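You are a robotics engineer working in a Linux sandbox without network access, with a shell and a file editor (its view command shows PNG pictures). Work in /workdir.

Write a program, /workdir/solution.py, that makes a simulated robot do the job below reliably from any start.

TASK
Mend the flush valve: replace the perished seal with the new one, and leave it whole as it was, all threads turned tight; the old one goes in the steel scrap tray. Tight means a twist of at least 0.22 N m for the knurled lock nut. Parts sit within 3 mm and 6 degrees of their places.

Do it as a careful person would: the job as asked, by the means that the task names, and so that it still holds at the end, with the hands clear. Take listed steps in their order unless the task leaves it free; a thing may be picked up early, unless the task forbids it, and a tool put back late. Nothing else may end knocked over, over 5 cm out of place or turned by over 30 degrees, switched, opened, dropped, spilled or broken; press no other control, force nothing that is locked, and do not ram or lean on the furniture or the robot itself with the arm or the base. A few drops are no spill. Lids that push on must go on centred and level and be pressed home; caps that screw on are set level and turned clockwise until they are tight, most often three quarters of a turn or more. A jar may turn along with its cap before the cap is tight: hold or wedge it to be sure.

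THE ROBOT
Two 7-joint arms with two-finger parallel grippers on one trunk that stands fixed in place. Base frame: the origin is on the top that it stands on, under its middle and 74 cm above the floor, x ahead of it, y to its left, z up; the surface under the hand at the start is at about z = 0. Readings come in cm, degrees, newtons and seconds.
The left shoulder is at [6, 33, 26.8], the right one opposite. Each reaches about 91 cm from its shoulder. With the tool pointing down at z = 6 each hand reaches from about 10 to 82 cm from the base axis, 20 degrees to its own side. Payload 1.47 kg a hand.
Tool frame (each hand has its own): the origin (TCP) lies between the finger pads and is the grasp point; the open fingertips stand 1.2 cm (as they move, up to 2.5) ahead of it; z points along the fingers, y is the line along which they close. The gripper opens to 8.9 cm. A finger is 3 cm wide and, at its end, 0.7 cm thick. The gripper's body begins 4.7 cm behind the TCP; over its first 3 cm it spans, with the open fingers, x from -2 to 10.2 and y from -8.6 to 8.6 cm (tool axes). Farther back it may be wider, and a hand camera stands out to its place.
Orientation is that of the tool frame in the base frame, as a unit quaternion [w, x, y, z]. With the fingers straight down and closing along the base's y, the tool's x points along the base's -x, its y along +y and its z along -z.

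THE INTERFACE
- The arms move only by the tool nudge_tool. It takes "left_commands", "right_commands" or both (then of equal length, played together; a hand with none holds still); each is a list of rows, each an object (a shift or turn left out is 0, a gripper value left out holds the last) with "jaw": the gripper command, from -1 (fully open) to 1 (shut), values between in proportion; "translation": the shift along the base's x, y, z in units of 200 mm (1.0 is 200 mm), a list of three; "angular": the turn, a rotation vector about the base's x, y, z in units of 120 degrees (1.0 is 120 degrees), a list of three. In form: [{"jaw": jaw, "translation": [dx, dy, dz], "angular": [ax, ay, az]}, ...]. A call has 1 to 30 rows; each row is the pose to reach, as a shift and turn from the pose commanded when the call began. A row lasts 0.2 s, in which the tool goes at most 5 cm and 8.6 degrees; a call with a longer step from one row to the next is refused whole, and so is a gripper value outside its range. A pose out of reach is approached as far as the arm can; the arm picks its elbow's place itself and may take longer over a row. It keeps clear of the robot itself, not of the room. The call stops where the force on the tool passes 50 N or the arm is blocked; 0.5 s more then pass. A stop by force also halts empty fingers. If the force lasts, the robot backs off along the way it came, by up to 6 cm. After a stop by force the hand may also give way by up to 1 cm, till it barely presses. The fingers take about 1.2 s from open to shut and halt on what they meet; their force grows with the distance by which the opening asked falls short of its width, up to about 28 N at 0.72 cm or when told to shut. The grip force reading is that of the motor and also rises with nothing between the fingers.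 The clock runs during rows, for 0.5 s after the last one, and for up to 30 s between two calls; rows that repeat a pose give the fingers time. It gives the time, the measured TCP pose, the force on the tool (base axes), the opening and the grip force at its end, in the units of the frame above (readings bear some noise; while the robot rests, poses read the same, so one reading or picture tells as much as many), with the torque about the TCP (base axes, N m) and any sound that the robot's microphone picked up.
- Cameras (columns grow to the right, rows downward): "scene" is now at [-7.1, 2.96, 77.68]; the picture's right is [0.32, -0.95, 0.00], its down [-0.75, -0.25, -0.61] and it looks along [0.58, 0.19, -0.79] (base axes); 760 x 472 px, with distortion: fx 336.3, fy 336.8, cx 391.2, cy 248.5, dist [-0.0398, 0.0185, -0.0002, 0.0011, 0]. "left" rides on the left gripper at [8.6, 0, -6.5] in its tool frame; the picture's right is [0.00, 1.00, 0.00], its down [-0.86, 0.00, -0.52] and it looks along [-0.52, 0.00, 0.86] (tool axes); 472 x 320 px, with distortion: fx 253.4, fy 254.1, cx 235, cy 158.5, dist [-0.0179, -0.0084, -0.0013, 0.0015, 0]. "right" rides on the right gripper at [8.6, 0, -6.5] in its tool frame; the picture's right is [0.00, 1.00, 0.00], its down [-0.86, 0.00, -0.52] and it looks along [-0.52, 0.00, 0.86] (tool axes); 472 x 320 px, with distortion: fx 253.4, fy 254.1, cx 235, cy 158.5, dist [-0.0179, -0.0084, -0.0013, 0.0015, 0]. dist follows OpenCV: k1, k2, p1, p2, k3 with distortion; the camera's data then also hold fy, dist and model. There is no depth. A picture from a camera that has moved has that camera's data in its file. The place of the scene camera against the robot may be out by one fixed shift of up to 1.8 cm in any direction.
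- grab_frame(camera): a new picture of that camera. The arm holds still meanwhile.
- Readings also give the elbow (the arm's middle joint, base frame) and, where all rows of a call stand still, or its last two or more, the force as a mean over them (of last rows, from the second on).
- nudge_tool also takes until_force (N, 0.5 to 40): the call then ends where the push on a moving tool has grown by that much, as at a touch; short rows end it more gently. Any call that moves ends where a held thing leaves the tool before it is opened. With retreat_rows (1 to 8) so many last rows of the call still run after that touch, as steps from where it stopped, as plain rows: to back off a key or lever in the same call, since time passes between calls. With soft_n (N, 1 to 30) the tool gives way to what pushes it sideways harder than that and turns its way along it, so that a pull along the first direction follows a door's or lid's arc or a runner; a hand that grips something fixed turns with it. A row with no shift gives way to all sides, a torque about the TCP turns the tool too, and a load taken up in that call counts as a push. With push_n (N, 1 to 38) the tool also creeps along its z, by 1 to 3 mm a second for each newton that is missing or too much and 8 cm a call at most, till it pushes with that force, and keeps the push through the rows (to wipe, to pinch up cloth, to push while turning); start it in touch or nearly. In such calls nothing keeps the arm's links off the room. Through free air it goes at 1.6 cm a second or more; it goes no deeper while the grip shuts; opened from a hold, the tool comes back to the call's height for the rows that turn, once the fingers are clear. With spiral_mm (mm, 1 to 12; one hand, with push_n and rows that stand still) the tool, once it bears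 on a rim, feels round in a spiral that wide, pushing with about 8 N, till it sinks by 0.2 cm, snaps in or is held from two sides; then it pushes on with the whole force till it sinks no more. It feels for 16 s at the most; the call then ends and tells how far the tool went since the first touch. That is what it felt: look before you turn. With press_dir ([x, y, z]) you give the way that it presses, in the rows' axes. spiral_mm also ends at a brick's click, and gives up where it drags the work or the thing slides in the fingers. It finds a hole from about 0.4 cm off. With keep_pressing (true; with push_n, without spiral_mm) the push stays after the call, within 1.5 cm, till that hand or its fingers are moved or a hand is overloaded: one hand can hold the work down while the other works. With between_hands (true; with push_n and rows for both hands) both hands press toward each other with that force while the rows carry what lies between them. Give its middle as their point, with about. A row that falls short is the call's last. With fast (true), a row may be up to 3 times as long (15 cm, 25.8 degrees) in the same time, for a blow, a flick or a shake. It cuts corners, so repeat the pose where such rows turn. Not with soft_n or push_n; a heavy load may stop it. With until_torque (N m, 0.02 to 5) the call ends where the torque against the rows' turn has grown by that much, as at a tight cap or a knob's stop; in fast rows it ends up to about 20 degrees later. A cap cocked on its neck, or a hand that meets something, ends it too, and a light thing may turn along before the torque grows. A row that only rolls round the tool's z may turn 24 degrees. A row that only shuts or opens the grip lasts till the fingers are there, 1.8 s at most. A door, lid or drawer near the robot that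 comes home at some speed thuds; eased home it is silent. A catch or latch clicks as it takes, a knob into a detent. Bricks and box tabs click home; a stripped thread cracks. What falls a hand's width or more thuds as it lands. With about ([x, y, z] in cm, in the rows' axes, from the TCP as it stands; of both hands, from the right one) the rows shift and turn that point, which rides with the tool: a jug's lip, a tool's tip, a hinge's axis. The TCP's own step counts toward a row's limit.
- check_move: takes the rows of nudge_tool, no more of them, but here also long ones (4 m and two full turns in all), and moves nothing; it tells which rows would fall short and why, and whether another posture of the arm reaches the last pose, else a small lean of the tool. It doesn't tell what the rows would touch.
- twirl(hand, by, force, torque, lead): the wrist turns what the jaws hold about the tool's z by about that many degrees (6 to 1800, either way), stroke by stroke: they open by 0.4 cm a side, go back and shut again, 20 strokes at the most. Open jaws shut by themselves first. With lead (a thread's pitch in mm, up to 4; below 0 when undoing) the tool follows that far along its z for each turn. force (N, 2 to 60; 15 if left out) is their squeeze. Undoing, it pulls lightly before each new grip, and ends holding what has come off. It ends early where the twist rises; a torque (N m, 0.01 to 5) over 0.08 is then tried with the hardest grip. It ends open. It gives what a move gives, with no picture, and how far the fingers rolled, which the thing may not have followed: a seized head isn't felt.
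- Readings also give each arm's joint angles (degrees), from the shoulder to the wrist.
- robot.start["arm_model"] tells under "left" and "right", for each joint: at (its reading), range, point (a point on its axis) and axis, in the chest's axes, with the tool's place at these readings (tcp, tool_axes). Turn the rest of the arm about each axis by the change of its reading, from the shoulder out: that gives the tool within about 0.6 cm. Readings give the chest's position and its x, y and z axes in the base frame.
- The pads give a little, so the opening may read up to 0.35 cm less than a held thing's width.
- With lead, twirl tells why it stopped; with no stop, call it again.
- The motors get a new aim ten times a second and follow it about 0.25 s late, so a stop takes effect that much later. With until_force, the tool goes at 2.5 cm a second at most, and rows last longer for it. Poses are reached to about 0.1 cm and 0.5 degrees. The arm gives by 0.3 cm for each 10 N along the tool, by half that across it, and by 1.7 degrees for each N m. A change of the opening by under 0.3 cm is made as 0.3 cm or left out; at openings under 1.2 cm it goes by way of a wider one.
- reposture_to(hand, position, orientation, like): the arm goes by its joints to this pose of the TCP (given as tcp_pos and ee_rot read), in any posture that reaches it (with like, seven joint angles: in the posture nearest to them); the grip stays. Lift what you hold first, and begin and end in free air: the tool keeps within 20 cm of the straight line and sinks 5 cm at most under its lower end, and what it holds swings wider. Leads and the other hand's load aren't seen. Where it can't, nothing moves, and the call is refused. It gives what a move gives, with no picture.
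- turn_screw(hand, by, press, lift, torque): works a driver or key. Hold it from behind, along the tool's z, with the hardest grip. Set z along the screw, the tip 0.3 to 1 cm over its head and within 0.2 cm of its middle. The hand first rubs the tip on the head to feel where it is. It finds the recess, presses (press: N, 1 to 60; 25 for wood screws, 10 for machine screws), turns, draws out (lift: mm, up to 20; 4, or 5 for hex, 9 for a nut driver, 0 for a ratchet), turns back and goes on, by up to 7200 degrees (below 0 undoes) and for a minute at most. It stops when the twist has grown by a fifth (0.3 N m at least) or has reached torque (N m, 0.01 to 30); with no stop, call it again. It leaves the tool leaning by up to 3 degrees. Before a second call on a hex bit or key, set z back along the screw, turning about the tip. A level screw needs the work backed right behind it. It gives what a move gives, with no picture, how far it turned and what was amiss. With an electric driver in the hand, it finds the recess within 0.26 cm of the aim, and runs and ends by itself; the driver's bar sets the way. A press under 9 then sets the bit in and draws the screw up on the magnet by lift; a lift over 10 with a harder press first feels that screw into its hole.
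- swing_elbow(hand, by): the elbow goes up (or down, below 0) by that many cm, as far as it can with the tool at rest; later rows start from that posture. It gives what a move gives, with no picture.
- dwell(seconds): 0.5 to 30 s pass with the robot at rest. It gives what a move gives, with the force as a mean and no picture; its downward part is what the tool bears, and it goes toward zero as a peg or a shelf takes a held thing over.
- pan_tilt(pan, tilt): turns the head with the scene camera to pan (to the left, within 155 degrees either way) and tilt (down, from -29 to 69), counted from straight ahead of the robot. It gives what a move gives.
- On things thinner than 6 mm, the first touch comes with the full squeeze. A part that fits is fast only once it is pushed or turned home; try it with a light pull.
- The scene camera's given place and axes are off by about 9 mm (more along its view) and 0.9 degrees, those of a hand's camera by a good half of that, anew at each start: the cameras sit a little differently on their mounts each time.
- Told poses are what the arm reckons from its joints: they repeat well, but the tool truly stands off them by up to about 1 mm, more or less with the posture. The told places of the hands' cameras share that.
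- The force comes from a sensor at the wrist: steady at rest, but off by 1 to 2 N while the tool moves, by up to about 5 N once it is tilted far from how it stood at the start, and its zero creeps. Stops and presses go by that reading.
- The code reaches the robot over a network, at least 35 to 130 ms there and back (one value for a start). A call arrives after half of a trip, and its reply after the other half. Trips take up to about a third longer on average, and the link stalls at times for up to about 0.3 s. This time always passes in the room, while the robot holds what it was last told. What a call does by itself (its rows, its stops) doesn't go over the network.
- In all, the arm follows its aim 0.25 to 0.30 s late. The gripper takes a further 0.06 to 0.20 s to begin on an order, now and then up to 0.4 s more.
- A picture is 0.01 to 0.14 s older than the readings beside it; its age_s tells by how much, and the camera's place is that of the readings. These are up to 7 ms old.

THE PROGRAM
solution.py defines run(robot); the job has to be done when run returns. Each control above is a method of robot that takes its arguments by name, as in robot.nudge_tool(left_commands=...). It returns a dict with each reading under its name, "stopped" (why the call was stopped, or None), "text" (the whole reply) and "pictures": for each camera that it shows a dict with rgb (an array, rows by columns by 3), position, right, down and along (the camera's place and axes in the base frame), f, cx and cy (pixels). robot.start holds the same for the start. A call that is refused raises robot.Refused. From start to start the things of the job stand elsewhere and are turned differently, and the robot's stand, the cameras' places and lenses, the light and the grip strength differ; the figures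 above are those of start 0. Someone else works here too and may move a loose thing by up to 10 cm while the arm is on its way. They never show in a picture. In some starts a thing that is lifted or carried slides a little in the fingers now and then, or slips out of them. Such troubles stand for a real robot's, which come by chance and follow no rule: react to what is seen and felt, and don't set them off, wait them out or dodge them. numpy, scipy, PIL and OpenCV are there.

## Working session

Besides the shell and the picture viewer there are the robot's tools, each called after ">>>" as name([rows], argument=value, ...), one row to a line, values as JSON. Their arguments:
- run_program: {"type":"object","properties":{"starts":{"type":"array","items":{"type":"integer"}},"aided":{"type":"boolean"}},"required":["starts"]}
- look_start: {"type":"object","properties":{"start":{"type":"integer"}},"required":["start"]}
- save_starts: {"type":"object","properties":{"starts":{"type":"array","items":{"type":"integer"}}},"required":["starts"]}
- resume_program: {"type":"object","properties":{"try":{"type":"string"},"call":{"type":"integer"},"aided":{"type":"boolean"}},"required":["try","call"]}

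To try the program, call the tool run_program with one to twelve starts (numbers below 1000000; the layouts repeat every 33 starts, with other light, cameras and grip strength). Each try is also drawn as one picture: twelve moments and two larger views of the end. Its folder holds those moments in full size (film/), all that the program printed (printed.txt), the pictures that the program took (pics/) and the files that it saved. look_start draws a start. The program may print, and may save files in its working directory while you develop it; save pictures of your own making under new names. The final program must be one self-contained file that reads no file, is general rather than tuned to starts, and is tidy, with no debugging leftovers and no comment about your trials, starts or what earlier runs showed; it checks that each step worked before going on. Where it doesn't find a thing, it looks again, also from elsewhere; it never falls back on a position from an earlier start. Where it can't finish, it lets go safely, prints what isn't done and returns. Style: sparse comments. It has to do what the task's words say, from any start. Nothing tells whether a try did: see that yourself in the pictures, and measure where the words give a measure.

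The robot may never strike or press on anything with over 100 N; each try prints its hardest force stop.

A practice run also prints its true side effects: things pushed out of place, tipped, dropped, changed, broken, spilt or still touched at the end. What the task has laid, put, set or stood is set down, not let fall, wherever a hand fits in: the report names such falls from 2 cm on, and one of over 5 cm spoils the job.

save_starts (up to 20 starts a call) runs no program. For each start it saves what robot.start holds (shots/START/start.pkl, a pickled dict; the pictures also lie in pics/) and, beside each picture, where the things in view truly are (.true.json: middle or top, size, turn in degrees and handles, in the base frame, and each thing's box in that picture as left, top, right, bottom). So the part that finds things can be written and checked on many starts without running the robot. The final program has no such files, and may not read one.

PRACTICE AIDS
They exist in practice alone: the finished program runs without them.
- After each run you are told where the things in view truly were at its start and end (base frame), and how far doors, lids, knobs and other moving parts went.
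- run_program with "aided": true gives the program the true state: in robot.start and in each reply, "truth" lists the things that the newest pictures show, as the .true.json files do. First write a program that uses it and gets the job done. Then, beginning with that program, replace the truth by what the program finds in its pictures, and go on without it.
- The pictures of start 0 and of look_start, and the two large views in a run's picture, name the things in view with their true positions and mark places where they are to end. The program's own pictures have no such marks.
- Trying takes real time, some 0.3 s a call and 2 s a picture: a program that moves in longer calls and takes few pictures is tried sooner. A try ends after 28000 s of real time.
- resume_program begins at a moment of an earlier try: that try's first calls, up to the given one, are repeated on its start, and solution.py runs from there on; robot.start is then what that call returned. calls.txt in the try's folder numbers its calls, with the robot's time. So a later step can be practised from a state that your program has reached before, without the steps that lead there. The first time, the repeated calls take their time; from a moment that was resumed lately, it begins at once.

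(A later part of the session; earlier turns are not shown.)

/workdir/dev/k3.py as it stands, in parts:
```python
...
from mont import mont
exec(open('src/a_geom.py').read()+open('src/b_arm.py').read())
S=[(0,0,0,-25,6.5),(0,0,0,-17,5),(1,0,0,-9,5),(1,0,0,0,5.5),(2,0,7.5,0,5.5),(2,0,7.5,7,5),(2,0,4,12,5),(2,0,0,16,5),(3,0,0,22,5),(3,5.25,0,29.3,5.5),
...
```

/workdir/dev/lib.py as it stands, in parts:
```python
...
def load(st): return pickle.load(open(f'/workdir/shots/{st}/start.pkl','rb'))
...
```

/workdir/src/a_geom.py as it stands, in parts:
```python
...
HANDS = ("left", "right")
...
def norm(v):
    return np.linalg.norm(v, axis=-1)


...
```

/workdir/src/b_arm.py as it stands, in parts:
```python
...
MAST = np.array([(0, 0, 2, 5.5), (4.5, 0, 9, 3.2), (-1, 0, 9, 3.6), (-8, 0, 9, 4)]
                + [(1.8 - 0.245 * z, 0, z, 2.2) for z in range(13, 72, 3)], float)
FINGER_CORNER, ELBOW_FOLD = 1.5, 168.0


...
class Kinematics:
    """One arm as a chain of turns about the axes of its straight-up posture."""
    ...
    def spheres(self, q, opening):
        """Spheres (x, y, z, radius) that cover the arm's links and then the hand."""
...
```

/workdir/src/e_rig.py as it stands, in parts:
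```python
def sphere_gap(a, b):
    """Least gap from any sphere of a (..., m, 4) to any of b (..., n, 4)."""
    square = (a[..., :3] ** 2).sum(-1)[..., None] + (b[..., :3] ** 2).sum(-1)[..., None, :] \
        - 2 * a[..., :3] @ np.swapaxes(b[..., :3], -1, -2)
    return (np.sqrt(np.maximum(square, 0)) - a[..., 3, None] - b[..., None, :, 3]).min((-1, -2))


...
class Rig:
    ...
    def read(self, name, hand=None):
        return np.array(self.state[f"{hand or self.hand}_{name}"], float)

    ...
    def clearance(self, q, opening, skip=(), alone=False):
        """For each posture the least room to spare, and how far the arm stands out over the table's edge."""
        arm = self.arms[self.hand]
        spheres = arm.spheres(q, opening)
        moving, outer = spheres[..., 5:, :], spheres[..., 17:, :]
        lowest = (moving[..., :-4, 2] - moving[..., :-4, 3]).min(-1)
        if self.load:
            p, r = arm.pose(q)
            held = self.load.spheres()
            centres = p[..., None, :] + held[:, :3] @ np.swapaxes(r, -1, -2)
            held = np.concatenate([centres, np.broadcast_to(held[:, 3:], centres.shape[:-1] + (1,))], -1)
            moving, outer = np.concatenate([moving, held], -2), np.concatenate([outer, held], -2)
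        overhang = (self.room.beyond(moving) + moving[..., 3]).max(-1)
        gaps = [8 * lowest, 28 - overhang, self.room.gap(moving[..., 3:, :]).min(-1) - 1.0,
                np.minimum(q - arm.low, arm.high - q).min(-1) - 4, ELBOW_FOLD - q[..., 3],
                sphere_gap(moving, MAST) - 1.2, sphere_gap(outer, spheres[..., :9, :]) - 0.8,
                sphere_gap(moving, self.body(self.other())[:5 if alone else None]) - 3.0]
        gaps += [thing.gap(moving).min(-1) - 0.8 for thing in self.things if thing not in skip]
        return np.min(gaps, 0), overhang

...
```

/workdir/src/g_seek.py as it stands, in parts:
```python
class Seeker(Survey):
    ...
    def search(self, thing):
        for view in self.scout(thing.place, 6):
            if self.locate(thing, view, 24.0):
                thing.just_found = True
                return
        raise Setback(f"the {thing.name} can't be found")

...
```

```bash
cd /workdir && cat > /tmp/q4.py <<'E'
import pickle,glob,numpy as np
np.set_printoptions(precision=1,suppress=True,linewidth=200)
for d in sorted(glob.glob('/workdir/runs/02[0-9]_start*')):
    try: start,rec=pickle.load(open(d+'/replay.pkl','rb'))
    except Exception as e: continue
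    best={}
    for i,(name,kw,rep) in enumerate(rec):
        if isinstance(rep,str): continue
        for h in('left','right'):
            if h+'_joint angles' in rep:
                q=rep[h+'_joint angles']
                if q[3]>best.get(name,(0,))[0]: best[name]=(q[3],np.round(q).tolist(),rep[h+'_tcp_pos'])
    for k,v in best.items():
        if v[0]>162 and k!='pan_tilt': print(d[-12:],k,v)
E
python3 /tmp/q4.py; cat dev/m2.py | head -80
```

```text
s/021_start1 nudge_tool (162.9, [58.0, -62.0, 1.0, 163.0, 1.0, 79.0, -2.0], [15.99, 16.28, 21.6])
s/021_start1 reposture_to (163.0, [58.0, -62.0, 1.0, 163.0, 1.0, 79.0, -2.0], [15.91, 16.28, 21.54])
/023_start15 nudge_tool (171.9, [25.0, -68.0, 7.0, 172.0, 7.0, 75.0, 8.0], [21.11, -23.52, 17.09])
/023_start15 reposture_to (163.9, [51.0, -68.0, -14.0, 164.0, -12.0, 84.0, 18.0], [20.91, -23.35, 21.61])
/023_start17 nudge_tool (175.2, [80.0, -31.0, -23.0, 175.0, 36.0, 51.0, 49.0], [4.48, -11.13, 8.7])
/023_start17 reposture_to (168.7, [-65.0, -34.0, -2.0, 169.0, -13.0, 61.0, -28.0], [10.06, -51.72, 9.97])
/024_start13 nudge_tool (176.2, [-39.0, -64.0, 19.0, 176.0, 18.0, 68.0, -142.0], [23.14, -40.11, 13.2])
/024_start13 reposture_to (170.9, [47.0, -26.0, -2.0, 171.0, -2.0, 35.0, -164.0], [24.04, -15.01, 7.11])
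/024_start15 nudge_tool (172.1, [21.0, -68.0, 10.0, 172.0, 10.0, 76.0, 103.0], [21.12, -23.54, 17.08])
/024_start15 reposture_to (164.5, [31.0, -67.0, 0.0, 164.0, 0.0, 82.0, -14.0], [21.21, -23.54, 21.57])
s/024_start2 reposture_to (167.4, [30.0, -24.0, 2.0, 167.0, 1.0, 36.0, 16.0], [28.98, 18.54, 7.97])
s/024_start7 nudge_tool (175.3, [116.0, -84.0, -12.0, 175.0, -12.0, 88.0, -66.0], [3.15, -19.33, 17.14])
s/024_start7 reposture_to (175.8, [133.0, -70.0, 18.0, 176.0, 17.0, 74.0, 14.0], [-9.0, -24.06, 14.48])
s/025_start1 nudge_tool (172.5, [141.0, -48.0, -22.0, 172.0, -30.0, 66.0, -37.0], [-0.31, 14.89, 11.01])
s/025_start1 reposture_to (163.1, [58.0, -62.0, 1.0, 163.0, 1.0, 79.0, -2.0], [15.84, 16.56, 21.57])
/025_start12 reposture_to (164.3, [0.0, -28.0, 0.0, 164.0, 5.0, 62.0, 12.0], [25.86, 31.27, 10.0])
/025_start15 nudge_tool (173.6, [36.0, -70.0, -2.0, 174.0, -2.0, 76.0, 6.0], [20.28, -23.23, 16.61])
/025_start15 reposture_to (171.1, [77.0, -79.0, 15.0, 171.0, 15.0, 87.0, -11.0], [4.51, -17.97, 18.72])
s/025_start3 nudge_tool (175.1, [108.0, -39.0, -12.0, 175.0, 8.0, 48.0, 64.0], [-1.19, 13.31, 8.52])
s/025_start3 reposture_to (171.7, [108.0, -54.0, 3.0, 172.0, 3.0, 62.0, 79.0], [-1.55, 13.49, 14.5])
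s/025_start4 nudge_tool (174.0, [86.0, -74.0, -2.0, 174.0, -2.0, 81.0, -16.0], [7.77, -17.39, 16.94])
s/025_start4 reposture_to (176.0, [111.0, -71.0, 18.0, 176.0, 18.0, 75.0, -8.0], [-4.45, -19.52, 14.45])
s/025_start5 reposture_to (165.4, [22.0, -30.0, 1.0, 165.0, 9.0, 61.0, 17.0], [23.23, 22.96, 9.98])
s/025_start6 reposture_to (172.1, [15.0, -33.0, 22.0, 172.0, 18.0, 40.0, 64.0], [26.73, 20.23, 8.03])
s/025_start8 nudge_tool (166.5, [60.0, -24.0, 0.0, 166.0, 0.0, 37.0, -90.0], [19.49, 8.98, 8.46])
s/025_start9 reposture_to (176.8, [2.0, -41.0, 19.0, 177.0, 18.0, 44.0, 3.0], [26.96, 27.28, 7.97])
s/026_start0 nudge_tool (175.9, [33.0, -54.0, 25.0, 176.0, 62.0, 26.0, 126.0], [26.99, 7.49, 19.59])
s/026_start0 dwell (175.9, [33.0, -54.0, 25.0, 176.0, 62.0, 26.0, 126.0], [27.0, 7.49, 19.58])
/026_start10 nudge_tool (173.6, [24.0, -50.0, -8.0, 174.0, 40.0, 31.0, 107.0], [34.51, 17.98, 19.52])
/026_start10 dwell (173.6, [24.0, -50.0, -8.0, 174.0, 40.0, 31.0, 107.0], [34.52, 17.98, 19.52])
s/026_start3 nudge_tool (172.1, [92.0, -56.0, -34.0, 172.0, -17.0, 68.0, 66.0], [10.78, 15.49, 12.24])
s/026_start3 reposture_to (164.2, [95.0, -70.0, -15.0, 164.0, -15.0, 86.0, 61.0], [10.94, 16.27, 21.59])
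s/026_start3 dwell (168.4, [112.0, -54.0, -31.0, 168.0, 18.0, 61.0, 84.0], [-4.49, 10.55, 19.57])
s/026_start7 nudge_tool (175.3, [113.0, -84.0, -10.0, 175.0, -9.0, 88.0, -58.0], [3.12, -19.33, 17.18])
s/026_start7 reposture_to (167.3, [102.0, -79.0, 1.0, 167.0, 1.0, 92.0, -18.0], [2.63, -19.68, 21.58])
s/026_start8 reposture_to (162.6, [1.0, -25.0, -0.0, 163.0, 11.0, 59.0, 24.0], [27.77, 29.25, 10.02])
s/027_start0 reposture_to (166.3, [45.0, -27.0, -2.0, 166.0, -22.0, 17.0, -147.0], [32.21, 7.78, 14.64])
s/027_start1 nudge_tool (173.8, [132.0, -52.0, -20.0, 174.0, -16.0, 72.0, 9.0], [-0.16, 19.22, 10.95])
s/027_start1 reposture_to (171.6, [94.0, -81.0, 15.0, 172.0, 15.0, 89.0, -24.0], [-0.02, 19.51, 18.72])
/027_start11 reposture_to (169.9, [86.0, -40.0, 1.0, 170.0, -32.0, 40.0, -100.0], [13.04, 4.19, 14.65])
s/027_start4 nudge_tool (174.5, [100.0, -77.0, -16.0, 174.0, -15.0, 82.0, -52.0], [7.89, -17.2, 16.63])
s/027_start4 reposture_to (177.5, [-10.0, -53.0, 15.0, 178.0, 40.0, 39.0, 123.0], [33.95, -29.86, 14.63])
s/028_start1 nudge_tool (170.1, [57.0, -62.0, 2.0, 170.0, 2.0, 72.0, -2.0], [15.86, 16.54, 17.11])
s/028_start1 reposture_to (163.1, [57.0, -62.0, 2.0, 163.0, 1.0, 79.0, -2.0], [15.82, 16.52, 21.55])
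/028_start13 nudge_tool (176.3, [-59.0, -36.0, 11.0, 176.0, 32.0, 33.0, 105.0], [23.91, -51.48, 8.43])
/028_start13 reposture_to (177.3, [38.0, -58.0, 17.0, 177.0, 17.0, 61.0, -52.0], [18.26, -17.97, 11.59])
s/028_start2 reposture_to (167.3, [31.0, -23.0, 2.0, 167.0, 1.0, 36.0, 32.0], [28.96, 18.39, 7.98])
s/028_start3 nudge_tool (176.1, [113.0, -78.0, -43.0, 176.0, -42.0, 81.0, -9.0], [10.2, 15.73, 12.13])
s/028_start3 reposture_to (164.3, [93.0, -68.0, -12.0, 164.0, -12.0, 84.0, 30.0], [10.19, 15.78, 21.54])
s/028_start5 reposture_to (164.7, [22.0, -28.0, 1.0, 165.0, 8.0, 61.0, 18.0], [23.54, 22.94, 9.99])
s/028_start7 nudge_tool (175.5, [113.0, -84.0, -10.0, 176.0, -9.0, 88.0, -58.0], [3.08, -19.35, 17.09])
s/028_start7 reposture_to (174.2, [-38.0, -85.0, -0.0, 174.0, -0.0, 90.0, 38.0], [16.29, -41.27, 18.12])
s/028_start8 reposture_to (166.1, [76.0, -53.0, -21.0, 166.0, -21.0, 87.0, -94.0], [17.03, 23.63, 15.45])
/029_start30 reposture_to (163.6, [10.0, -26.0, -1.0, 164.0, 18.0, 54.0, 42.0], [28.56, 24.58, 10.0])
/029_start31 reposture_to (163.4, [41.0, -26.0, 0.0, 163.0, -16.0, 55.0, -38.0], [26.37, 21.2, 10.01])
import os; os.environ['OMP_NUM_THREADS']=os.environ['OPENBLAS_NUM_THREADS']='1'
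exec(open('/workdir/dev/mock.py').read())
exec(open('/workdir/dev/log.py').read())
import io,contextlib,multiprocessing as mp
cv2.setNumThreads(1)
def one(st):
    os.makedirs(f'/tmp/m/{st}',exist_ok=True); os.chdir(f'/tmp/m/{st}')
    m=Mock(st,*layout(st)); out=io.StringIO()
    with contextlib.redirect_stdout(out): run(m)
    ok=all(norm(m.parts[n].p-at(m.valve,m.parts[n].seat))<.3 for n in('new','tube','hous','nut')) and norm(m.parts['old'].p[:2]-m.tray)<3
    lines=out.getvalue().strip().split('\n')
    return f"{st} {'OK' if ok else 'FAIL'} {m.last[0]} {' | '.join(l for l in lines[-4:] if not l.startswith('The seal is'))} {({k:v for k,v in m.worst.items() if v[0]<2.5 and (k!='table' or v[0]<0.5)})}"
if __name__=='__main__':
    with mp.Pool(2) as p:
        for r in p.imap(one,[int(a) for a in sys.argv[1:]] or STARTS): print(r,flush=True)
```

```bash
cd /workdir && grep -n "TRUE.*base" runs/029_start28/log.txt | sed 's/TRUE.*base/base/' | cut -c1-50 | head -60 | paste - - - -
```

```text
1:      base[52.1, 12.6, 8.1]/-104.0 new[26.8, 29.	50:      base[52.1, 12.6, 8.0]/-104.0 nut[52.1, 12	52:      base[52.2, 12.5, 8.1]/-103.0 tube[52.2, 1	86:      base[52.1, 12.7, 8.1]/-102.0 tube[52.1, 1
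88:      base[52.2, 12.6, 8.1]/-103.0 tube[52.2, 1	94:      base[52.1, 12.5, 8.1]/-103.0 tube[52.1, 1	96:      base[52.2, 12.6, 8.1]/-102.0 tube[52.2, 1	99:      base[52.2, 12.5, 8.2]/-102.0 tube[52.2, 1
101:      base[52.2, 12.5, 8.1]/-102.0 tube[52.2, 	103:      base[52.2, 12.4, 8.1]/-102.0 tube[52.2, 	223:      base[52.1, 12.4, 8.1]/-102.0 new[52.1, 1	254:      base[52.2, 12.4, 8.1]/-102.0 tube[52.2, 
324:      base[52.3, 12.3, 8.1]/-105.0 new[52.3, 1	326:      base[52.4, 12.3, 8.1]/-105.0 hous[52.4, 	333:      base[52.5, 12.2, 8.1]/-108.0 new[52.5, 1	335:      base[52.6, 12.2, 8.1]/-109.0 nut[52.6, 1
341:      base[52.7, 12.2, 8.1]/-112.0 new[52.7, 1	343:      base[52.6, 12.2, 8.1]/-111.0 new[52.6, 1	350:      base[52.8, 12.0, 8.1]/-117.0/tilt1 new[5	352:      base[52.8, 12.1, 8.1]/-117.0 new[52.7, 1
359:      base[53.1, 11.9, 8.1]/-126.0/tilt1 new[5	361:      base[53.2, 11.8, 8.1]/-126.0 new[53.2, 1	367:      base[53.1, 11.3, 8.1]/-144.0 new[53.0, 1	375:      base[53.1, 11.3, 8.0]/-144.0 new[53.0, 1
381:      base[53.1, 11.3, 8.0]/-145.0	389:      base[53.1, 11.3, 8.1]/-145.0 new[53.0, 1		
```

```bash
cd /workdir && python3 - <<'E'
def sub(f,a,b):
    s=open(f).read(); assert s.count(a)==1,(f,a,s.count(a)); open(f,'w').write(s.replace(a,b))
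sub('src/e_rig.py'," ELBOW_FOLD - q[..., 3],","")
sub('src/b_arm.py',"FINGER_CORNER, ELBOW_FOLD = 1.5, 168.0\n","FINGER_CORNER = 1.5\n")
E
sed -n 300,400p runs/029_start28/log.txt | sed 's/ new\[.*//' | cut -c1-200
```

```text
      TRUE nut[36.0, 13.6, 0.8]/39.0
190 t=310.7 take.lift.go_to_height.move L p[35.95 13.54 20.62] az-60 F[-0.2 0.1 -0.9] Mz-0.020 w3.33
      TRUE nut[36.0, 13.6, 18.8]/39.0
191 t=312.4 screw_on.stand_over.enter.travel L p[52.28 12.31 21.60] az-60 F[0.0 0.3 -0.5] Mz-0.020 w3.33 q[54 9 -32 110 5 63 140]
      TRUE nut[52.3, 12.3, 19.7]/38.0
192 t=312.4 screw_on.stand_over.locate.look left
    * locate ('valve', np.True_, [52.23, 12.27])
193 t=313.6 cpu=0.4 screw_on.thread_on.move L p[52.26 12.30 21.08] az-60 F[-0.1 0.1 -0.6] Mz-0.020 w3.33
      TRUE nut[52.2, 12.3, 19.2]/38.0
194 t=314.4 screw_on.thread_on.move L p[52.24 12.31 20.55] az-60 F[-0.1 0.2 -0.7] Mz-0.020 w3.33
      TRUE nut[52.2, 12.3, 18.7]/38.0
195 t=316.9 screw_on.thread_on.<genexpr>.lower.go_to_height.move L p[52.19 12.34 17.99] az-60 F[-0.3 0.2 -1.4] Mz-0.030 w3.33
      TRUE
196 t=317.9 screw_on.thread_on.<genexpr>.lower.go_to_height.move L p[52.19 12.34 17.98] az-60 F[-0.6 0.5 -0.2] Mz-0.030 w3.33 >> stopped in row 2 (left hand): the force on the tool changed by as much 
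197 t=321.9 screw_on.stroke.roll L p[52.22 12.33 17.82] az-10 F[-1.1 1.6 9.3] Mz0.000 w3.33
      TRUE
198 t=326.1 screw_on.regrip.roll L p[52.22 12.41 17.88] az-40 F[0.1 0.3 -0.7] Mz-0.020 w4.73
      TRUE nut[52.2, 12.4, 16.0]/89.0
199 t=326.1 screw_on.regrip.follow_valve.locate.look left
    * locate ('valve', np.True_, [52.32, 12.26])
200 t=327.2 screw_on.regrip.move L p[52.34 12.21 17.86] az-39 F[0.1 0.3 -0.5] Mz-0.020 w4.73
201 t=328.6 screw_on.regrip.shut_on.grip L p[52.36 12.23 17.86] az-39 F[0.5 0.7 -0.2] Mz-0.020 w3.33
      TRUE hous[52.2, 12.4, 7.8]/-101.0
202 t=332.8 screw_on.stroke.roll L p[52.44 12.24 17.75] az-9 F[2.3 -0.7 7.5] Mz0.010 w3.33
      TRUE base[52.3, 12.3, 8.1]/-105.0
203 t=337.1 screw_on.regrip.roll L p[52.41 12.24 17.80] az-39 F[-0.1 0.3 -0.7] Mz-0.020 w4.73
      TRUE base[52.4, 12.3, 8.1]/-105.0 hous[52.4, 12.3, 7.8]/-104.0 nut[52.4, 12.3, 15.8]/120.0
204 t=337.1 screw_on.regrip.follow_valve.locate.look left
    * locate ('valve', np.True_, [52.45, 12.18])
205 t=338.1 screw_on.regrip.move L p[52.53 12.16 17.79] az-39 F[0.0 0.3 -0.7] Mz-0.020 w4.73
206 t=339.5 screw_on.regrip.shut_on.grip L p[52.52 12.16 17.79] az-39 F[-0.4 -0.2 -0.3] Mz-0.020 w3.33
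      TRUE
207 t=343.8 screw_on.stroke.roll L p[52.61 12.13 17.63] az-9 F[2.9 1.0 8.5] Mz-0.010 w3.28
      TRUE base[52.5, 12.2, 8.1]/-108.0
208 t=348.0 screw_on.regrip.roll L p[52.59 12.22 17.71] az-39 F[0.0 0.2 -0.4] Mz-0.020 w4.73
      TRUE base[52.6, 12.2, 8.1]/-109.0 nut[52.6, 12.2, 15.7]/152.0
209 t=348.0 screw_on.regrip.follow_valve.locate.look left
    * locate ('valve', np.True_, [52.63, 12.1])
210 t=349.1 screw_on.regrip.move L p[52.71 12.04 17.60] az-39 F[-0.1 -0.1 -0.4] Mz-0.010 w4.73
211 t=350.4 screw_on.regrip.shut_on.grip L p[52.70 12.05 17.60] az-39 F[0.5 0.3 -0.2] Mz-0.010 w3.28
212 t=354.3 screw_on.stroke.roll L p[52.84 12.15 17.43] az-9 F[2.4 0.5 8.3] Mz0.000 w3.28
      TRUE base[52.7, 12.2, 8.1]/-112.0
213 t=358.5 screw_on.regrip.roll L p[52.82 12.25 17.53] az-39 F[0.2 0.4 -0.4] Mz-0.020 w4.68
      TRUE base[52.6, 12.2, 8.1]/-111.0
214 t=358.5 screw_on.regrip.follow_valve.locate.look left
    * locate ('valve', np.True_, [52.73, 12.13])
215 t=359.6 screw_on.regrip.move L p[52.73 12.07 17.53] az-39 F[0.3 0.3 -0.8] Mz-0.020 w4.68
216 t=361.4 screw_on.regrip.shut_on.grip L p[52.74 12.09 17.53] az-39 F[0.7 0.7 -0.3] Mz-0.010 w3.28
      TRUE hous[52.6, 12.2, 7.8]/-111.0
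217 t=365.2 screw_on.stroke.roll L p[52.85 12.04 17.41] az-9 F[2.4 0.0 8.6] Mz-0.010 w3.28
      TRUE base[52.8, 12.0, 8.1]/-117.0/tilt1
218 t=369.4 screw_on.regrip.roll L p[52.87 12.15 17.43] az-39 F[-0.2 0.4 -0.5] Mz-0.010 w4.68
      TRUE base[52.8, 12.1, 8.1]/-117.0
219 t=369.4 screw_on.regrip.follow_valve.locate.look left
    * locate ('valve', np.True_, [52.87, 11.91])
220 t=370.5 screw_on.regrip.move L p[52.89 11.88 17.34] az-38 F[0.2 0.3 -0.2] Mz-0.010 w4.68
221 t=371.7 screw_on.regrip.shut_on.grip L p[52.91 11.90 17.35] az-38 F[0.5 0.8 0.1] Mz-0.020 w3.28
      TRUE hous[52.8, 12.0, 7.8]/-117.0
222 t=378.1 screw_on.stroke.roll L p[53.09 11.89 17.31] az-2 F[3.0 0.1 9.3] Mz0.000 w3.28
      TRUE base[53.1, 11.9, 8.1]/-126.0/tilt1
223 t=382.4 screw_on.regrip.roll L p[53.10 11.91 17.35] az-32 F[-0.2 0.1 -0.7] Mz-0.020 w4.68
      TRUE base[53.2, 11.8, 8.1]/-126.0
224 t=382.4 screw_on.regrip.follow_valve.locate.look left
    * locate ('valve', np.True_, [53.33, 11.74])
225 t=383.4 screw_on.regrip.move L p[53.41 11.73 17.25] az-32 F[-0.1 0.0 -0.3] Mz-0.010 w4.68
226 t=384.8 screw_on.regrip.shut_on.grip L p[53.40 11.73 17.24] az-32 F[-0.3 -0.2 -0.1] Mz-0.010 w3.28
227 t=390.6 screw_on.stroke.roll L p[53.15 11.46 17.14] az69 F[-0.5 1.0 0.4] Mz-0.020 w3.28 >> stopped in row 25 (left hand): the torque grew by the amount asked; the commanded pose is now the measure
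      TRUE base[53.1, 11.3, 8.1]/-144.0
228 t=394.5 screw_on.regrip.roll L p[53.24 11.47 17.20] az-41 F[0.1 -0.3 -0.4] Mz-0.030 w4.68
229 t=394.5 screw_on.regrip.follow_valve.locate.look left
    * locate ('valve', np.True_, [53.15, 11.18])
230 t=395.5 screw_on.regrip.move L p[53.17 11.15 17.10] az-40 F[-0.2 0.1 -0.5] Mz-0.020 w4.68
231 t=396.7 screw_on.regrip.shut_on.grip L p[53.19 11.17 17.12] az-40 F[0.2 0.6 0.1] Mz-0.020 w3.36
      TRUE hous[53.1, 11.2, 7.8]/-144.0
232 t=397.7 screw_on.tighten L p[53.18 11.19 17.10] az-40 F[-0.7 1.3 18.3] Mz-0.030 w3.36
      TRUE base[53.1, 11.3, 8.0]/-144.0
233 t=398.8 screw_on.tighten.roll L p[53.15 11.16 17.03] az-44 F[-1.4 0.0 16.8] Mz0.160 w3.36
      TRUE nut[53.1, 11.3, 15.2]/-10.0
234 t=399.9 screw_on.tighten.roll L p[53.15 11.18 16.91] az-48 F[1.3 -0.3 15.8] Mz0.110 w3.33
      TRUE nut[53.1, 11.3, 15.2]/-11.0
235 t=400.9 screw_on.tighten.roll L p[53.15 11.17 16.82] az-52 F[-0.6 -0.4 15.5] Mz-0.030 w3.28
      TRUE base[53.1, 11.3, 8.0]/-145.0
236 t=402.1 screw_on.tighten.roll L p[53.12 11.18 16.79] az-56 F[1.0 -0.5 16.3] Mz0.160 w3.28
      TRUE nut[53.1, 11.3, 15.2]/-13.0
237 t=403.1 screw_on.tighten.roll L p[53.12 11.17 16.79] az-60 F[1.3 -0.1 15.9] Mz0.260 w3.28
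      TRUE nut[53.1, 11.3, 15.2]/-17.0
238 t=404.1 screw_on.tighten.roll L p[53.12 11.17 16.78] az-64 F[-0.9 -0.5 16.2] Mz0.380 w3.25
      TRUE nut[53.1, 11.3, 15.2]/-20.0
239 t=405.5 screw_on L p[53.13 11.15 16.77] az-65 F[0.0 -0.1 -0.8] Mz-0.020 w5.29
      TRUE base[53.1, 11.3, 8.1]/-145.0
240 t=406.5 screw_on.go_to_height.move L p[53.12 11.12 21.56] az-65 F[-0.2 -0.4 -0.4] Mz-0.010 w5.29
241 t=407.7 withdraw.go_to_height.move L p[53.06 11.18 29.95] az-65 F[0.3 0.2 -0.1] Mz-0.020 w5.29
```

```bash
cd /workdir && cat > /tmp/ref.py <<'E'
import pickle,sys,glob,numpy as np
src=''.join(open(f).read() for f in sorted(glob.glob('/workdir/src/[a-z]_*.py')))
exec(src)
np.set_printoptions(precision=1,suppress=True,linewidth=200)
rows=[]
for d in sorted(glob.glob('/workdir/runs/02[3-9]_start*')):
    try: start,rec=pickle.load(open(d+'/replay.pkl','rb'))
    except Exception as e: continue
    st=dict(start); arms={h:Kinematics(start,h) for h in HANDS}
    for i,(name,kw,rep) in enumerate(rec):
        if name=='reposture_to' and 'like' in kw:
            h=kw['hand']; q=np.array(kw['like']); q0=np.array(st[h+'_joint angles'])
            s=arms[h].spheres(q,st[h+'_opening'])
            a,b=s[17:],s[:9]
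            g=norm(a[:,None,:3]-b[None,:,:3])-a[:,None,3]-b[None,:,3]
            k=np.unravel_index(g.argmin(),g.shape)
            gm=sphere_gap(s[5:],MAST)
            rows.append((isinstance(rep,str),g.min(),k[0]+17,k[1],gm,d[-12:],i+1,q.round(),st[h+'_opening']))
        if not isinstance(rep,str): st.update(rep)
rows.sort(key=lambda r:r[1])
seen=set()
for r in rows:
    key=(r[0],tuple(r[7]))
    if key in seen: continue
    seen.add(key)
    if r[1]<2.5 or r[0]: print('REF' if r[0] else '   ',round(r[1],2),r[2],r[3],'mast',round(r[4],1),*r[5:])
E
python3 /tmp/ref.py | head -100
```

```text
REF 0.31 29 5 mast 1.6 s/028_start7 194 [-53. -91.  13. 175.  13.  97.  98.] 8.88
REF 0.36 24 4 mast 11.7 s/028_start7 186 [-33. -86.   2. 172.  -1.  94.  -4.] 8.88
REF 0.45 24 4 mast 10.3 s/028_start7 319 [-37. -88.  -0. 174.   0.  93.  12.] 8.88
REF 0.5 24 4 mast 11.7 s/028_start7 176 [-34. -89.  -0. 175.  -0.  94.  26.] 8.88
REF 0.51 24 4 mast 10.4 s/028_start7 342 [-37. -89.  -0. 175.  -0.  94.  23.] 8.88
REF 0.51 24 4 mast 10.3 s/028_start7 322 [-37. -88.  -0. 173.   0.  93. -16.] 8.88
REF 0.54 24 4 mast 10.4 s/028_start7 285 [-37. -88.   0. 175.  -0.  94.  23.] 8.88
    0.64 24 4 mast 10.5 s/028_start7 317 [-36. -88.  -1. 173.  -0.  92.   1.] 8.88
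REF 0.66 24 4 mast 12.2 s/028_start7 182 [-31. -82.   5. 171.  -2.  95.  10.] 8.88
REF 0.69 24 4 mast 11.7 s/028_start7 187 [-33. -86.   2. 172.  -2.  93.  11.] 8.88
REF 0.7 24 4 mast 10.4 s/028_start7 348 [-37. -89.   0. 175.  -0.  94. -37.] 8.88
REF 0.73 29 4 mast 11.7 s/028_start7 174 [-34. -89.   0. 175.  -0.  94.  56.] 8.88
REF 0.74 24 4 mast 10.4 s/028_start7 287 [-37. -88.  -0. 175.  -0.  94. -37.] 8.88
REF 0.77 28 4 mast 10.4 s/028_start7 352 [-37. -89.   0. 175.  -0.  94. -67.] 8.88
REF 0.77 29 4 mast 10.4 s/028_start7 340 [-37. -89.   0. 175.  -0.  94. 113.] 8.88
REF 0.79 24 4 mast 11.6 s/028_start7 185 [-34. -87.   0. 171.  -0.  96. -34.] 8.88
REF 0.8 28 4 mast 10.4 s/028_start7 276 [-37. -88.   0. 175.  -0.  94. -67.] 8.88
REF 0.8 29 4 mast 10.4 s/028_start7 274 [-37. -88.   0. 175.  -0.  94. 113.] 8.88
REF 0.84 28 4 mast 11.7 s/028_start7 164 [-34. -89.   0. 175.  -0.  94. -64.] 8.88
REF 0.84 29 4 mast 11.7 s/028_start7 170 [-34. -89.  -0. 175.  -0.  94. 116.] 8.88
    0.88 24 4 mast 10.7 s/028_start7 250 [-36. -86.   0. 170.  -0.  94. -19.] 8.88
REF 0.89 24 4 mast 10.3 s/028_start7 321 [-37. -88.  -0. 174.   0.  93. -33.] 8.88
REF 0.94 24 4 mast 13.5 s/028_start7 181 [-27. -75.   9. 168.  -3.  99. -23.] 8.88
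    0.98 24 4 mast 10.0 s/028_start7 217 [-37. -86.   0. 171.  -0.  95.  23.] 8.88
REF 1.03 29 4 mast 10.4 s/028_start7 336 [-37. -89.   0. 175.  -0.  94.  53.] 8.88
REF 1.05 24 4 mast 11.1 s/028_start7 351 [-34. -83.   0. 172.  -4.  93. -24.] 8.88
REF 1.06 29 4 mast 10.4 s/028_start7 270 [-37. -88.   0. 175.  -0.  94.  53.] 8.88
REF 1.16 29 4 mast 8.4 s/028_start7 327 [-39. -77.   5. 172.  -4.  90. 112.] 8.88
    1.17 24 4 mast 10.4 s/028_start7 248 [-36. -86.   2. 170.   1.  94.  -2.] 8.88
REF 1.21 24 4 mast 10.0 s/028_start7 245 [-37. -86.   0. 171.  -0.  95. -37.] 8.88
    1.39 24 4 mast 10.3 s/028_start7 288 [-36. -86.   3. 171.   3.  91. -18.] 8.88
    1.4 24 4 mast 9.3 s/028_start7 279 [-39. -82.  -5. 172.   2.  91. -27.] 8.88
    1.4 24 4 mast 11.5 s/028_start7 183 [-33. -85.   4. 172.  -2.  93.  26.] 8.88
REF 1.46 29 4 mast 6.5 s/028_start7 294 [-45. -84.  -4. 172.  -6.  87.  97.] 8.88
    1.48 24 4 mast 9.9 s/028_start7 282 [-38. -84.  -4. 173.   1.  92. -36.] 8.88
    1.49 24 4 mast 10.4 s/028_start7 215 [-37. -87.  -2. 171.  -1.  91. -21.] 8.88
REF 1.5 28 4 mast 10.8 s/028_start7 355 [-35. -86.   0. 174.  -2.  93. -53.] 8.88
REF 1.63 28 5 mast 10.4 s/028_start7 258 [-36. -88.   2. 172.   2.  94. -49.] 8.88
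REF 1.69 29 4 mast 8.3 s/028_start7 275 [-42. -76.  -9. 169.   4.  89. 103.] 8.88
REF 1.71 29 4 mast 8.5 s/028_start7 341 [-40. -81.  -0. 173.  -0.  87.  98.] 8.88
    1.75 24 4 mast 9.9 s/028_start7 256 [-37. -88.   4. 169.   5.  94. -33.] 8.88
REF 1.78 24 4 mast 10.1 s/028_start7 281 [-37. -85.  -3. 174.   1.  92. -46.] 8.88
    1.81 24 4 mast 11.1 s/028_start7 353 [-34. -83.   0. 172.  -4.  93. -39.] 8.88
REF 1.83 29 4 mast 10.1 s/028_start7 175 [-37. -87.   3. 172.  -2.  87.  74.] 8.88
REF 1.83 29 4 mast 10.1 s/028_start7 173 [-37. -87.   3. 172.  -2.  87. 104.] 8.88
    1.84 24 4 mast 10.1 s/028_start7 314 [-37. -87.  -1. 171.   1.  90. -22.] 8.88
    1.84 24 4 mast 11.5 s/028_start7 349 [-33. -77.   1. 170.  -7.  92. -11.] 8.88
    1.9 24 5 mast 9.3 s/025_start4 190 [101. -58.  28. 168.   5.  94.   8.] 5.95
    1.95 30 3 mast 7.6 /024_start13 146 [ -68.  -56.    0.  170.    8.   84. -115.] 7.03
    2.0 17 4 mast 18.1 s/027_start4 222 [-10. -53.  15. 178.  40.  38. 123.] 8.88
    2.2 29 4 mast 5.7 s/028_start7 239 [-44. -77.   9. 168.  -2.  88.  65.] 8.88
    2.23 24 4 mast 14.1 /024_start13 244 [-29. -81.  -3. 166.   2.  94.   6.] 3.24
    2.24 29 4 mast 10.4 s/028_start7 209 [-36. -80.  -2. 165.  -3.  90. 116.] 8.88
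    2.24 22 4 mast 11.2 s/028_start7 195 [-34. -79.  -0. 158.  -0. 101. 146.] 8.88
    2.26 31 5 mast 9.9 s/028_start7 362 [-37. -79.   0. 158.  -0. 101. 143.] 8.88
    2.27 29 4 mast 11.1 s/028_start7 243 [-34. -87.   7. 165.   4.  89. 101.] 8.88
    2.28 24 4 mast 9.3 s/028_start7 345 [-38. -85.  -0. 174.  -0.  90.  38.] 8.88
REF 2.39 29 4 mast 8.2 s/028_start7 337 [-40. -78.  -1. 173.  -1.  85.  74.] 8.88
    2.4 24 5 mast 12.3 s/026_start7 30 [ 81. -81.  13. 167.  13.  94.  24.] 8.88
    2.42 24 5 mast 12.3 s/028_start7 32 [ 81. -81.  13. 167.  13.  93.  24.] 8.88
    2.45 29 4 mast 7.9 s/028_start7 325 [-41. -66.   9. 168.  -8.  86. 111.] 8.88
    2.46 24 5 mast 12.3 s/028_start7 24 [ 84. -81.  13. 167.  13.  93.  26.] 8.88
    2.48 24 4 mast 8.3 s/026_start7 22 [104. -79.   0. 167.  -0.  92. -16.] 8.88
REF 6.83 24 4 mast 1.9 s/028_start7 219 [ -56. -106.    0.  168.   -5.   78.  -34.] 8.88
REF 8.34 31 4 mast 4.2 s/028_start7 201 [-49. -86.  -0. 153. -13.  83.  93.] 8.88
REF 18.13 32 5 mast 15.6 s/027_start1 178 [-22. -62.   8. 113.  17. 110.  80.] 5.92
REF 21.18 31 5 mast 17.4 /024_start13 167 [-15. -68.  -4. 131.  42.  91.  63.] 4.68
REF 27.2 31 5 mast 15.7 s/028_start3 196 [  51.    4.   -0.  114.   38.   98. -136.] 2.31
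REF 28.56 18 8 mast 4.6 s/026_start7 180 [107. -55.   3. 123. -90.  14.  75.] 8.84
REF 34.11 29 8 mast 19.2 s/028_start2 125 [   5.   54.  -25.   57.   96.  134. -112.] 5.76
REF 36.26 18 8 mast 19.2 /025_start11 120 [  30.   40.  -18.   83.    4.   30. -163.] 4.53
REF 36.31 18 8 mast 18.9 /025_start11 118 [  16.   39.   -0.   82.  -16.   31. -152.] 4.53
REF 36.5 18 8 mast 19.3 /025_start11 119 [   3.   41.   19.   81.  -35.   35. -141.] 4.53
REF 37.34 18 8 mast 19.0 /025_start11 117 [  34.   45.  -20.   74.   -6.   38. -139.] 4.53
REF 37.45 18 8 mast 19.0 /025_start11 115 [  20.   43.    0.   74.  -26.   41. -129.] 4.53
REF 37.63 18 8 mast 19.1 /025_start11 116 [   6.   45.   21.   72.  -45.   47. -120.] 4.53
REF 38.15 18 8 mast 18.9 s/023_start0 101 [ 18.  45.  -0.  67. -33.  65. -89.] 4.68
REF 39.07 17 8 mast 19.3 s/028_start2 174 [ 2. 57. -0. 46. 31. 78. 86.] 4.68
REF 39.12 18 8 mast 18.9 /029_start31 118 [ 17.  51.   0.  56. -32.  69. -92.] 4.59
REF 39.18 18 8 mast 18.9 /025_start10 113 [ 16.  51.  -0.  55. -31.  77. -81.] 4.68
REF 39.57 18 8 mast 18.9 /025_start16 115 [ 16.  57.   0.  47. -31.  71. -96.] 4.68
```

```bash
cd /workdir && cat > /tmp/cen.py <<'E'
import re,sys,glob,numpy as np
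np.set_printoptions(precision=2,suppress=True,linewidth=200,sign=' ')
for d in sorted(sum([glob.glob(f'/workdir/runs/{r}_start*') for r in sys.argv[1:]],[])):
    L=open(d+'/log.txt').read().split('\n')
    base=None; est=None; out={'unscrew':[],'screw_on':[]}; yaw={}; F={'unscrew':[],'screw_on':[]}
    for l in L:
        m=re.search(r'base\[([-\d.]+), ([-\d.]+), [-\d.]+\]/([-\d.]+)',l)
        if m: base=np.array([float(m[1]),float(m[2])]); y=float(m[3])
        m=re.search(r"locate \('valve', .*?, \[([-\d.]+), ([-\d.]+)\]",l)
        if m: est=np.array([float(m[1]),float(m[2])])
        m=re.search(r'(unscrew|screw_on)\.regrip\.move [LR] p\[([-\d.]+) ([-\d.]+) [-\d.]+\] az([-\d]+)',l)
        if m:
            p=np.array([float(m[2]),float(m[3])]); a=np.radians(float(m[4])); R=np.array([[np.cos(a),np.sin(a)],[-np.sin(a),np.cos(a)]])
            out[m[1]].append(np.r_[R@(est-base),R@(p-est),R@(p-base)]); yaw.setdefault(m[1],[]).append((y,base))
        m=re.search(r'(unscrew|screw_on)\.stroke\.roll [LR] .* F\[([-\d.]+) ([-\d.]+) ',l)
        if m: F[m[1]].append(np.hypot(float(m[2]),float(m[3])))
    for k,v in out.items():
        if v:
            v=np.array(v); print(d[-11:],k[:5],len(v),'cam',v[:,:2].mean(0),'land',v[:,2:4].mean(0),'tot',v[:,4:].mean(0),'F %.1f'%np.mean(F[k]),'yaw',round((yaw[k][-1][0]-yaw[k][0][0]+180)%360-180),'walk %.1f'%np.linalg.norm(yaw[k][-1][1]-yaw[k][0][1]))
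E
python3 /tmp/cen.py 025 027 028 029
```

```text
/025_start1 unscr 11 cam [ 0.09  0.09] land [-0.05 -0.02] tot [ 0.04  0.07] F 2.4 yaw 4 walk 0.3
025_start10 unscr 6 cam [-0.01  0.03] land [-0.02  0.01] tot [-0.03  0.04] F 1.0 yaw 1 walk 0.1
025_start10 screw 7 cam [-0.02 -0.05] land [-0.06 -0.05] tot [-0.08 -0.1 ] F 0.9 yaw -2 walk 0.6
025_start11 unscr 6 cam [-0.06  0.05] land [ 0.01 -0.03] tot [-0.06  0.02] F 1.5 yaw 1 walk 0.1
025_start12 unscr 8 cam [ 0.01  0.07] land [-0.   -0.01] tot [ 0.01  0.07] F 2.1 yaw 1 walk 0.2
025_start12 screw 9 cam [-0.   -0.03] land [-0.01  0.01] tot [-0.01 -0.01] F 1.9 yaw 5 walk 0.1
025_start15 unscr 12 cam [ 0.09 -0.02] land [ 0.01  0.01] tot [ 0.1  -0.02] F 2.9 yaw 5 walk 0.2
025_start15 screw 13 cam [ 0.05 -0.09] land [-0.07  0.01] tot [-0.01 -0.08] F 2.9 yaw 2 walk 0.7
025_start16 unscr 6 cam [-0.02 -0.03] land [ 0.01 -0.03] tot [-0.01 -0.06] F 1.2 yaw 2 walk 0.1
/025_start3 unscr 12 cam [ 0.03 -0.07] land [ 0.03  0.04] tot [ 0.05 -0.04] F 2.2 yaw 4 walk 0.2
/025_start3 screw 14 cam [-0.08  0.06] land [-0.03  0.02] tot [-0.1   0.08] F 3.5 yaw -1 walk 0.2
/025_start4 unscr 13 cam [ 0.13  0.03] land [-0.04  0.01] tot [ 0.09  0.04] F 2.2 yaw 3 walk 0.2
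/025_start4 screw 14 cam [ 0.01 -0.02] land [-0.01 -0.01] tot [-0.   -0.03] F 1.4 yaw 5 walk 0.2
/025_start5 unscr 6 cam [-0.05 -0.03] land [ 0.01 -0.02] tot [-0.04 -0.06] F 1.3 yaw 0 walk 0.4
/025_start5 screw 7 cam [-0.06 -0.11] land [ 0.04  0.07] tot [-0.01 -0.04] F 1.4 yaw 2 walk 0.1
/025_start6 unscr 6 cam [ 0.03 -0.02] land [-0.02  0.02] tot [ 0.02  0.  ] F 1.1 yaw 1 walk 0.1
/025_start6 screw 7 cam [-0.02  0.04] land [-0.01  0.  ] tot [-0.03  0.04] F 1.6 yaw 11 walk 0.2
/025_start8 unscr 12 cam [ 0.06 -0.02] land [-0.05  0.03] tot [ 0.02  0.01] F 1.8 yaw 2 walk 0.2
/025_start8 screw 10 cam [ 0.04  0.  ] land [-0.06  0.  ] tot [-0.02  0.  ] F 1.2 yaw 1 walk 0.1
/025_start9 unscr 6 cam [-0.07 -0.07] land [ 0.03  0.01] tot [-0.04 -0.06] F 1.1 yaw 0 walk 0.1
/025_start9 screw 8 cam [ 0.1  -0.03] land [-0.04  0.06] tot [ 0.06  0.02] F 1.9 yaw 6 walk 0.3
/027_start0 unscr 6 cam [ 0.05  0.03] land [-0.03 -0.01] tot [ 0.03  0.02] F 1.0 yaw 2 walk 0.0
/027_start0 screw 7 cam [ 0.12  0.06] land [-0.01 -0.08] tot [ 0.12 -0.01] F 2.0 yaw 6 walk 0.3
/027_start1 unscr 11 cam [ 0.08  0.08] land [-0.03  0.01] tot [ 0.04  0.09] F 2.7 yaw 6 walk 0.3
027_start11 unscr 6 cam [-0.11  0.05] land [ 0.02 -0.03] tot [-0.09  0.03] F 1.4 yaw 0 walk 0.1
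/027_start4 unscr 13 cam [ 0.08  0.03] land [-0.04 -0.  ] tot [ 0.04  0.02] F 2.0 yaw 2 walk 0.1
/027_start4 screw 14 cam [-0.04  0.02] land [-0.02 -0.01] tot [-0.06  0.01] F 2.6 yaw 6 walk 0.1
/028_start1 unscr 12 cam [ 0.09  0.06] land [-0.02  0.01] tot [ 0.07  0.07] F 3.0 yaw 4 walk 0.2
028_start13 unscr 14 cam [ 0.05  0.01] land [ 0.    0.02] tot [ 0.05  0.03] F 3.0 yaw 2 walk 0.0
028_start16 unscr 6 cam [-0.04  0.02] land [-0.01  0.02] tot [-0.05  0.04] F 1.3 yaw 1 walk 0.0
/028_start2 unscr 6 cam [-0.02  0.02] land [ 0.03 -0.02] tot [ 0.01  0.  ] F 1.1 yaw 1 walk 0.2
/028_start2 screw 8 cam [ 0.02  0.02] land [-0.04  0.02] tot [-0.01  0.04] F 0.9 yaw 3 walk 0.1
/028_start3 unscr 12 cam [-0.01 -0.06] land [ 0.03  0.05] tot [ 0.02 -0.01] F 2.4 yaw 4 walk 0.4
/028_start3 screw 13 cam [ 0.05  0.1 ] land [-0.05 -0.03] tot [ 0.    0.07] F 1.8 yaw -2 walk 0.4
/028_start5 unscr 6 cam [-0.08 -0.02] land [-0.    0.02] tot [-0.09  0.  ] F 1.4 yaw 1 walk 0.2
/028_start5 screw 7 cam [-0.15 -0.04] land [ 0.    0.06] tot [-0.15  0.02] F 1.2 yaw 2 walk 0.2
/028_start7 unscr 14 cam [-0.03 -0.03] land [ 0. -0.] tot [-0.03 -0.03] F 2.1 yaw 2 walk 0.1
/028_start8 unscr 11 cam [ 0.05 -0.05] land [-0.02 -0.02] tot [ 0.03 -0.07] F 1.4 yaw 1 walk 0.3
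/028_start8 screw 11 cam [ 0.05  0.07] land [-0.01 -0.02] tot [ 0.04  0.05] F 2.2 yaw 4 walk 0.2
029_start14 unscr 6 cam [ 0.1   0.03] land [-0.01 -0.04] tot [ 0.08 -0.01] F 1.7 yaw 2 walk 0.0
029_start14 screw 7 cam [ 0.11  0.09] land [-0.01 -0.01] tot [ 0.1   0.08] F 1.1 yaw 6 walk 0.1
029_start22 unscr 6 cam [-0.01 -0.08] land [ 0.01 -0.02] tot [-0.  -0.1] F 1.0 yaw 1 walk 0.1
029_start22 screw 7 cam [ 0.03 -0.02] land [ 0.04 -0.06] tot [ 0.07 -0.07] F 1.4 yaw -3 walk 0.4
029_start23 unscr 7 cam [ 0.11 -0.02] land [-0.02 -0.01] tot [ 0.09 -0.04] F 0.7 yaw 1 walk 0.1
029_start23 screw 8 cam [-0.01  0.15] land [ 0.03 -0.01] tot [ 0.02  0.14] F 2.2 yaw 7 walk 0.1
029_start24 unscr 6 cam [ 0.07  0.07] land [-0.01 -0.03] tot [ 0.06  0.05] F 1.4 yaw 1 walk 0.1
029_start24 screw 7 cam [ 0.02  0.13] land [-0.03 -0.01] tot [-0.01  0.12] F 1.7 yaw 6 walk 0.2
029_start28 unscr 6 cam [ 0.06 -0.06] land [-0.01  0.01] tot [ 0.05 -0.05] F 1.0 yaw 1 walk 0.1
029_start28 screw 7 cam [ 0.14 -0.04] land [ 0.06 -0.  ] tot [ 0.19 -0.04] F 2.3 yaw -42 walk 1.4
029_start30 unscr 6 cam [-0.07 -0.03] land [ 0.01  0.  ] tot [-0.06 -0.03] F 1.9 yaw 1 walk 0.2
029_start30 screw 7 cam [-0.1  -0.15] land [ 0.03  0.08] tot [-0.07 -0.06] F 1.2 yaw 9 walk 0.1
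029_start31 unscr 6 cam [ 0.11  0.  ] land [-0.02  0.04] tot [ 0.08  0.05] F 1.0 yaw 2 walk 0.1
029_start31 screw 7 cam [ 0.07  0.05] land [-0.03  0.04] tot [ 0.04  0.09] F 1.2 yaw 7 walk 0.1
```

```bash
cd /workdir && python3 - <<'E'
def sub(f,a,b):
    s=open(f).read(); assert s.count(a)==1,(f,a,s.count(a)); open(f,'w').write(s.replace(a,b))
sub('src/e_rig.py',"sphere_gap(outer, spheres[..., :9, :]) - 0.8,","sphere_gap(outer, spheres[..., :9, :]) - 2.0,")
E
(OMP_NUM_THREADS=1 python3 dev/m2.py > /tmp/m2.out 2>&1 &) ; grep -n -B7 -A3 "held thing left" runs/029_start30/log.txt | cut -c1-220; cat dev/events.py
```

```text
163-    * locate ('valve', np.True_, [56.58, 11.2])
164-99 t=162.2 take.move L p[56.56 11.20 20.07] az-60 F[-0.2 0.0 0.4] Mz-0.010 w4.41
165-100 t=163.1 take.move L p[56.59 11.21 19.57] az-60 F[-0.2 0.1 0.1] Mz0.000 w4.41
166-101 t=166.4 take.close_in.lower.go_to_height.move L p[56.54 11.20 13.14] az-60 F[-0.2 -0.2 0.1] Mz0.000 w4.41
167-102 t=167.5 take.close_in.lower.go_to_height.move L p[56.56 11.18 12.19] az-60 F[-0.2 0.0 0.2] Mz-0.010 w4.41
168-103 t=168.9 take.close_in.shut_on.grip L p[56.58 11.21 12.21] az-60 F[0.8 0.5 0.6] Mz-0.010 w2.36
169-      TRUE tube[56.6, 11.2, 8.2]/140.0/tilt1 old[56.7, 11.2, 3.5]/140.0/tilt1
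170:104 t=170.6 take.lift.go_to_height.move L p[56.55 11.21 25.26] az-60 F[-0.3 0.0 0.6] Mz0.000 w0.00 >> stopped in row 6 (left hand): the held thing left the tool; the commanded pose is now the measured one
171-      TRUE base[56.7, 11.2, 8.1]/139.0 tube[56.7, 11.3, 8.2]/136.0 old[56.7, 11.2, 3.5]/139.0
172-105 t=172.0 recover.grip L p[56.55 11.20 25.28] az-60 F[-0.1 0.1 0.3] Mz-0.010 w4.41
173-106 t=173.1 recover.go_to_height.move L p[56.51 11.22 29.97] az-60 F[-0.1 0.0 0.0] Mz-0.010 w4.41
--
184-115 t=189.8 take.stand_over_part.stand_over.locate.look left
185-    * locate ('valve', np.True_, [56.6, 11.21])
186-116 t=191.5 take.move L p[56.54 11.22 20.07] az-150 F[-0.1 0.0 0.2] Mz0.000 w4.41
187-117 t=192.3 take.move L p[56.59 11.22 19.55] az-150 F[-0.1 0.0 0.3] Mz0.000 w4.41
188-118 t=195.5 take.close_in.lower.go_to_height.move L p[56.59 11.19 13.21] az-150 F[-0.1 0.0 0.3] Mz0.000 w4.41
189-119 t=196.5 take.close_in.lower.go_to_height.move L p[56.58 11.23 12.17] az-150 F[-0.1 -0.2 0.2] Mz0.000 w4.41
190-120 t=198.0 take.close_in.shut_on.grip L p[56.58 11.21 12.19] az-150 F[-0.2 -0.7 0.3] Mz0.000 w2.32
191:121 t=199.7 take.lift.go_to_height.move L p[56.57 11.25 25.33] az-150 F[-0.1 -0.1 0.5] Mz0.000 w0.00 >> stopped in row 6 (left hand): the held thing left the tool; the commanded pose is now the measured one
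192-      TRUE base[56.7, 11.3, 8.1]/139.0
193-122 t=201.4 recover.grip L p[56.59 11.24 25.34] az-150 F[-0.2 -0.1 0.3] Mz0.000 w4.31
194-123 t=202.5 recover.go_to_height.move L p[56.53 11.24 29.94] az-150 F[-0.3 0.1 -0.1] Mz-0.010 w4.31
"""in-hand slides of held parts and moves of things that nobody held"""
import pickle,sys,re,numpy as np
from scipy.spatial.transform import Rotation as R
N={'new seal':'new','overflow tube':'tube','valve housing':'hous','knurled lock nut':'nut','perished seal':'old','scrap':'tray','seal board':'board','flush valve base':'base'}
W={'new':4.6,'old':4.6,'tube':2.39,'hous':5.77,'nut':3.3}
for folder in sys.argv[1:]:
    st,rec=pickle.load(open(folder+'/replay.pkl','rb'))
    names={int(l.split()[0]):[w for w in l.split()[1:4] if not w.startswith(('t=','cpu='))].__add__([''])[0] for l in open(folder+'/log.txt') if re.match(r'\d+ ',l)}
    print('==',folder); state=dict(st); held=None; last={}; h='left'
    for n,(name,kw,rep) in enumerate(rec,1):
        if isinstance(rep,str): continue
        state.update(rep)
        if name in('nudge_tool','reposture_to'): h=kw.get('hand') or ('left' if 'left_commands' in kw else 'right')
        p=np.array(state[h+'_tcp_pos']); v=state[h+'_ee_rot']; r=R.from_quat([v[1],v[2],v[3],v[0]]).as_matrix(); w=state[h+'_opening']
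        T={N[t['name']]:(np.array(t.get('centre') or t.get('top')),t.get('yaw'),t.get('tilt') or 0) for t in rep.get('truth') or [] if t['name'] in N}
        if held and (state[h+'_grip_force']<8 or abs(w-W[held[0]])>0.5):
            if 'let_go' not in names[n] and 'regrip' not in names[n] and 'screw_on' not in names[n]: print(f"  {n} t={state['time']} {names[n][:40]} LOST {held[0]} held {state['time']-held[2]:.1f}s w={w} p={p} now {T.get(held[0])}")
            held=None
        if held and held[0] in T and 'stroke' not in names[n] and 'tighten' not in names[n] and 'on_thread' not in names[n]:
            o=r.T@(T[held[0]][0]-p)
            if np.linalg.norm(o-held[1])>0.25: print(f"  {n} t={state['time']} {names[n][:40]} SLID {held[0]} held {state['time']-held[2]:.1f}s by {(o-held[1]).round(2)} tilt {T[held[0]][2]} w={w}"); held[1]=o
        if not held and state[h+'_grip_force']>15:
            for k in W:
                if k in T and abs(w-W[k])<0.3 and np.linalg.norm(T[k][0][:2]-p[:2])<1.5 and abs(T[k][0][2]-p[2])<7: held=[k,r.T@(T[k][0]-p),state['time']]
        for k,(c,y,t) in T.items():
            if k in last and not(held and held[0]==k) and np.linalg.norm(c-last[k][0])>1.0: print(f"  {n} t={state['time']} {names[n][:50]} MOVED {k} {last[k][0]} -> {c} tilt {t} (last seen {last[k][1]}) hand {p}")
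            last[k]=(c,n)
```

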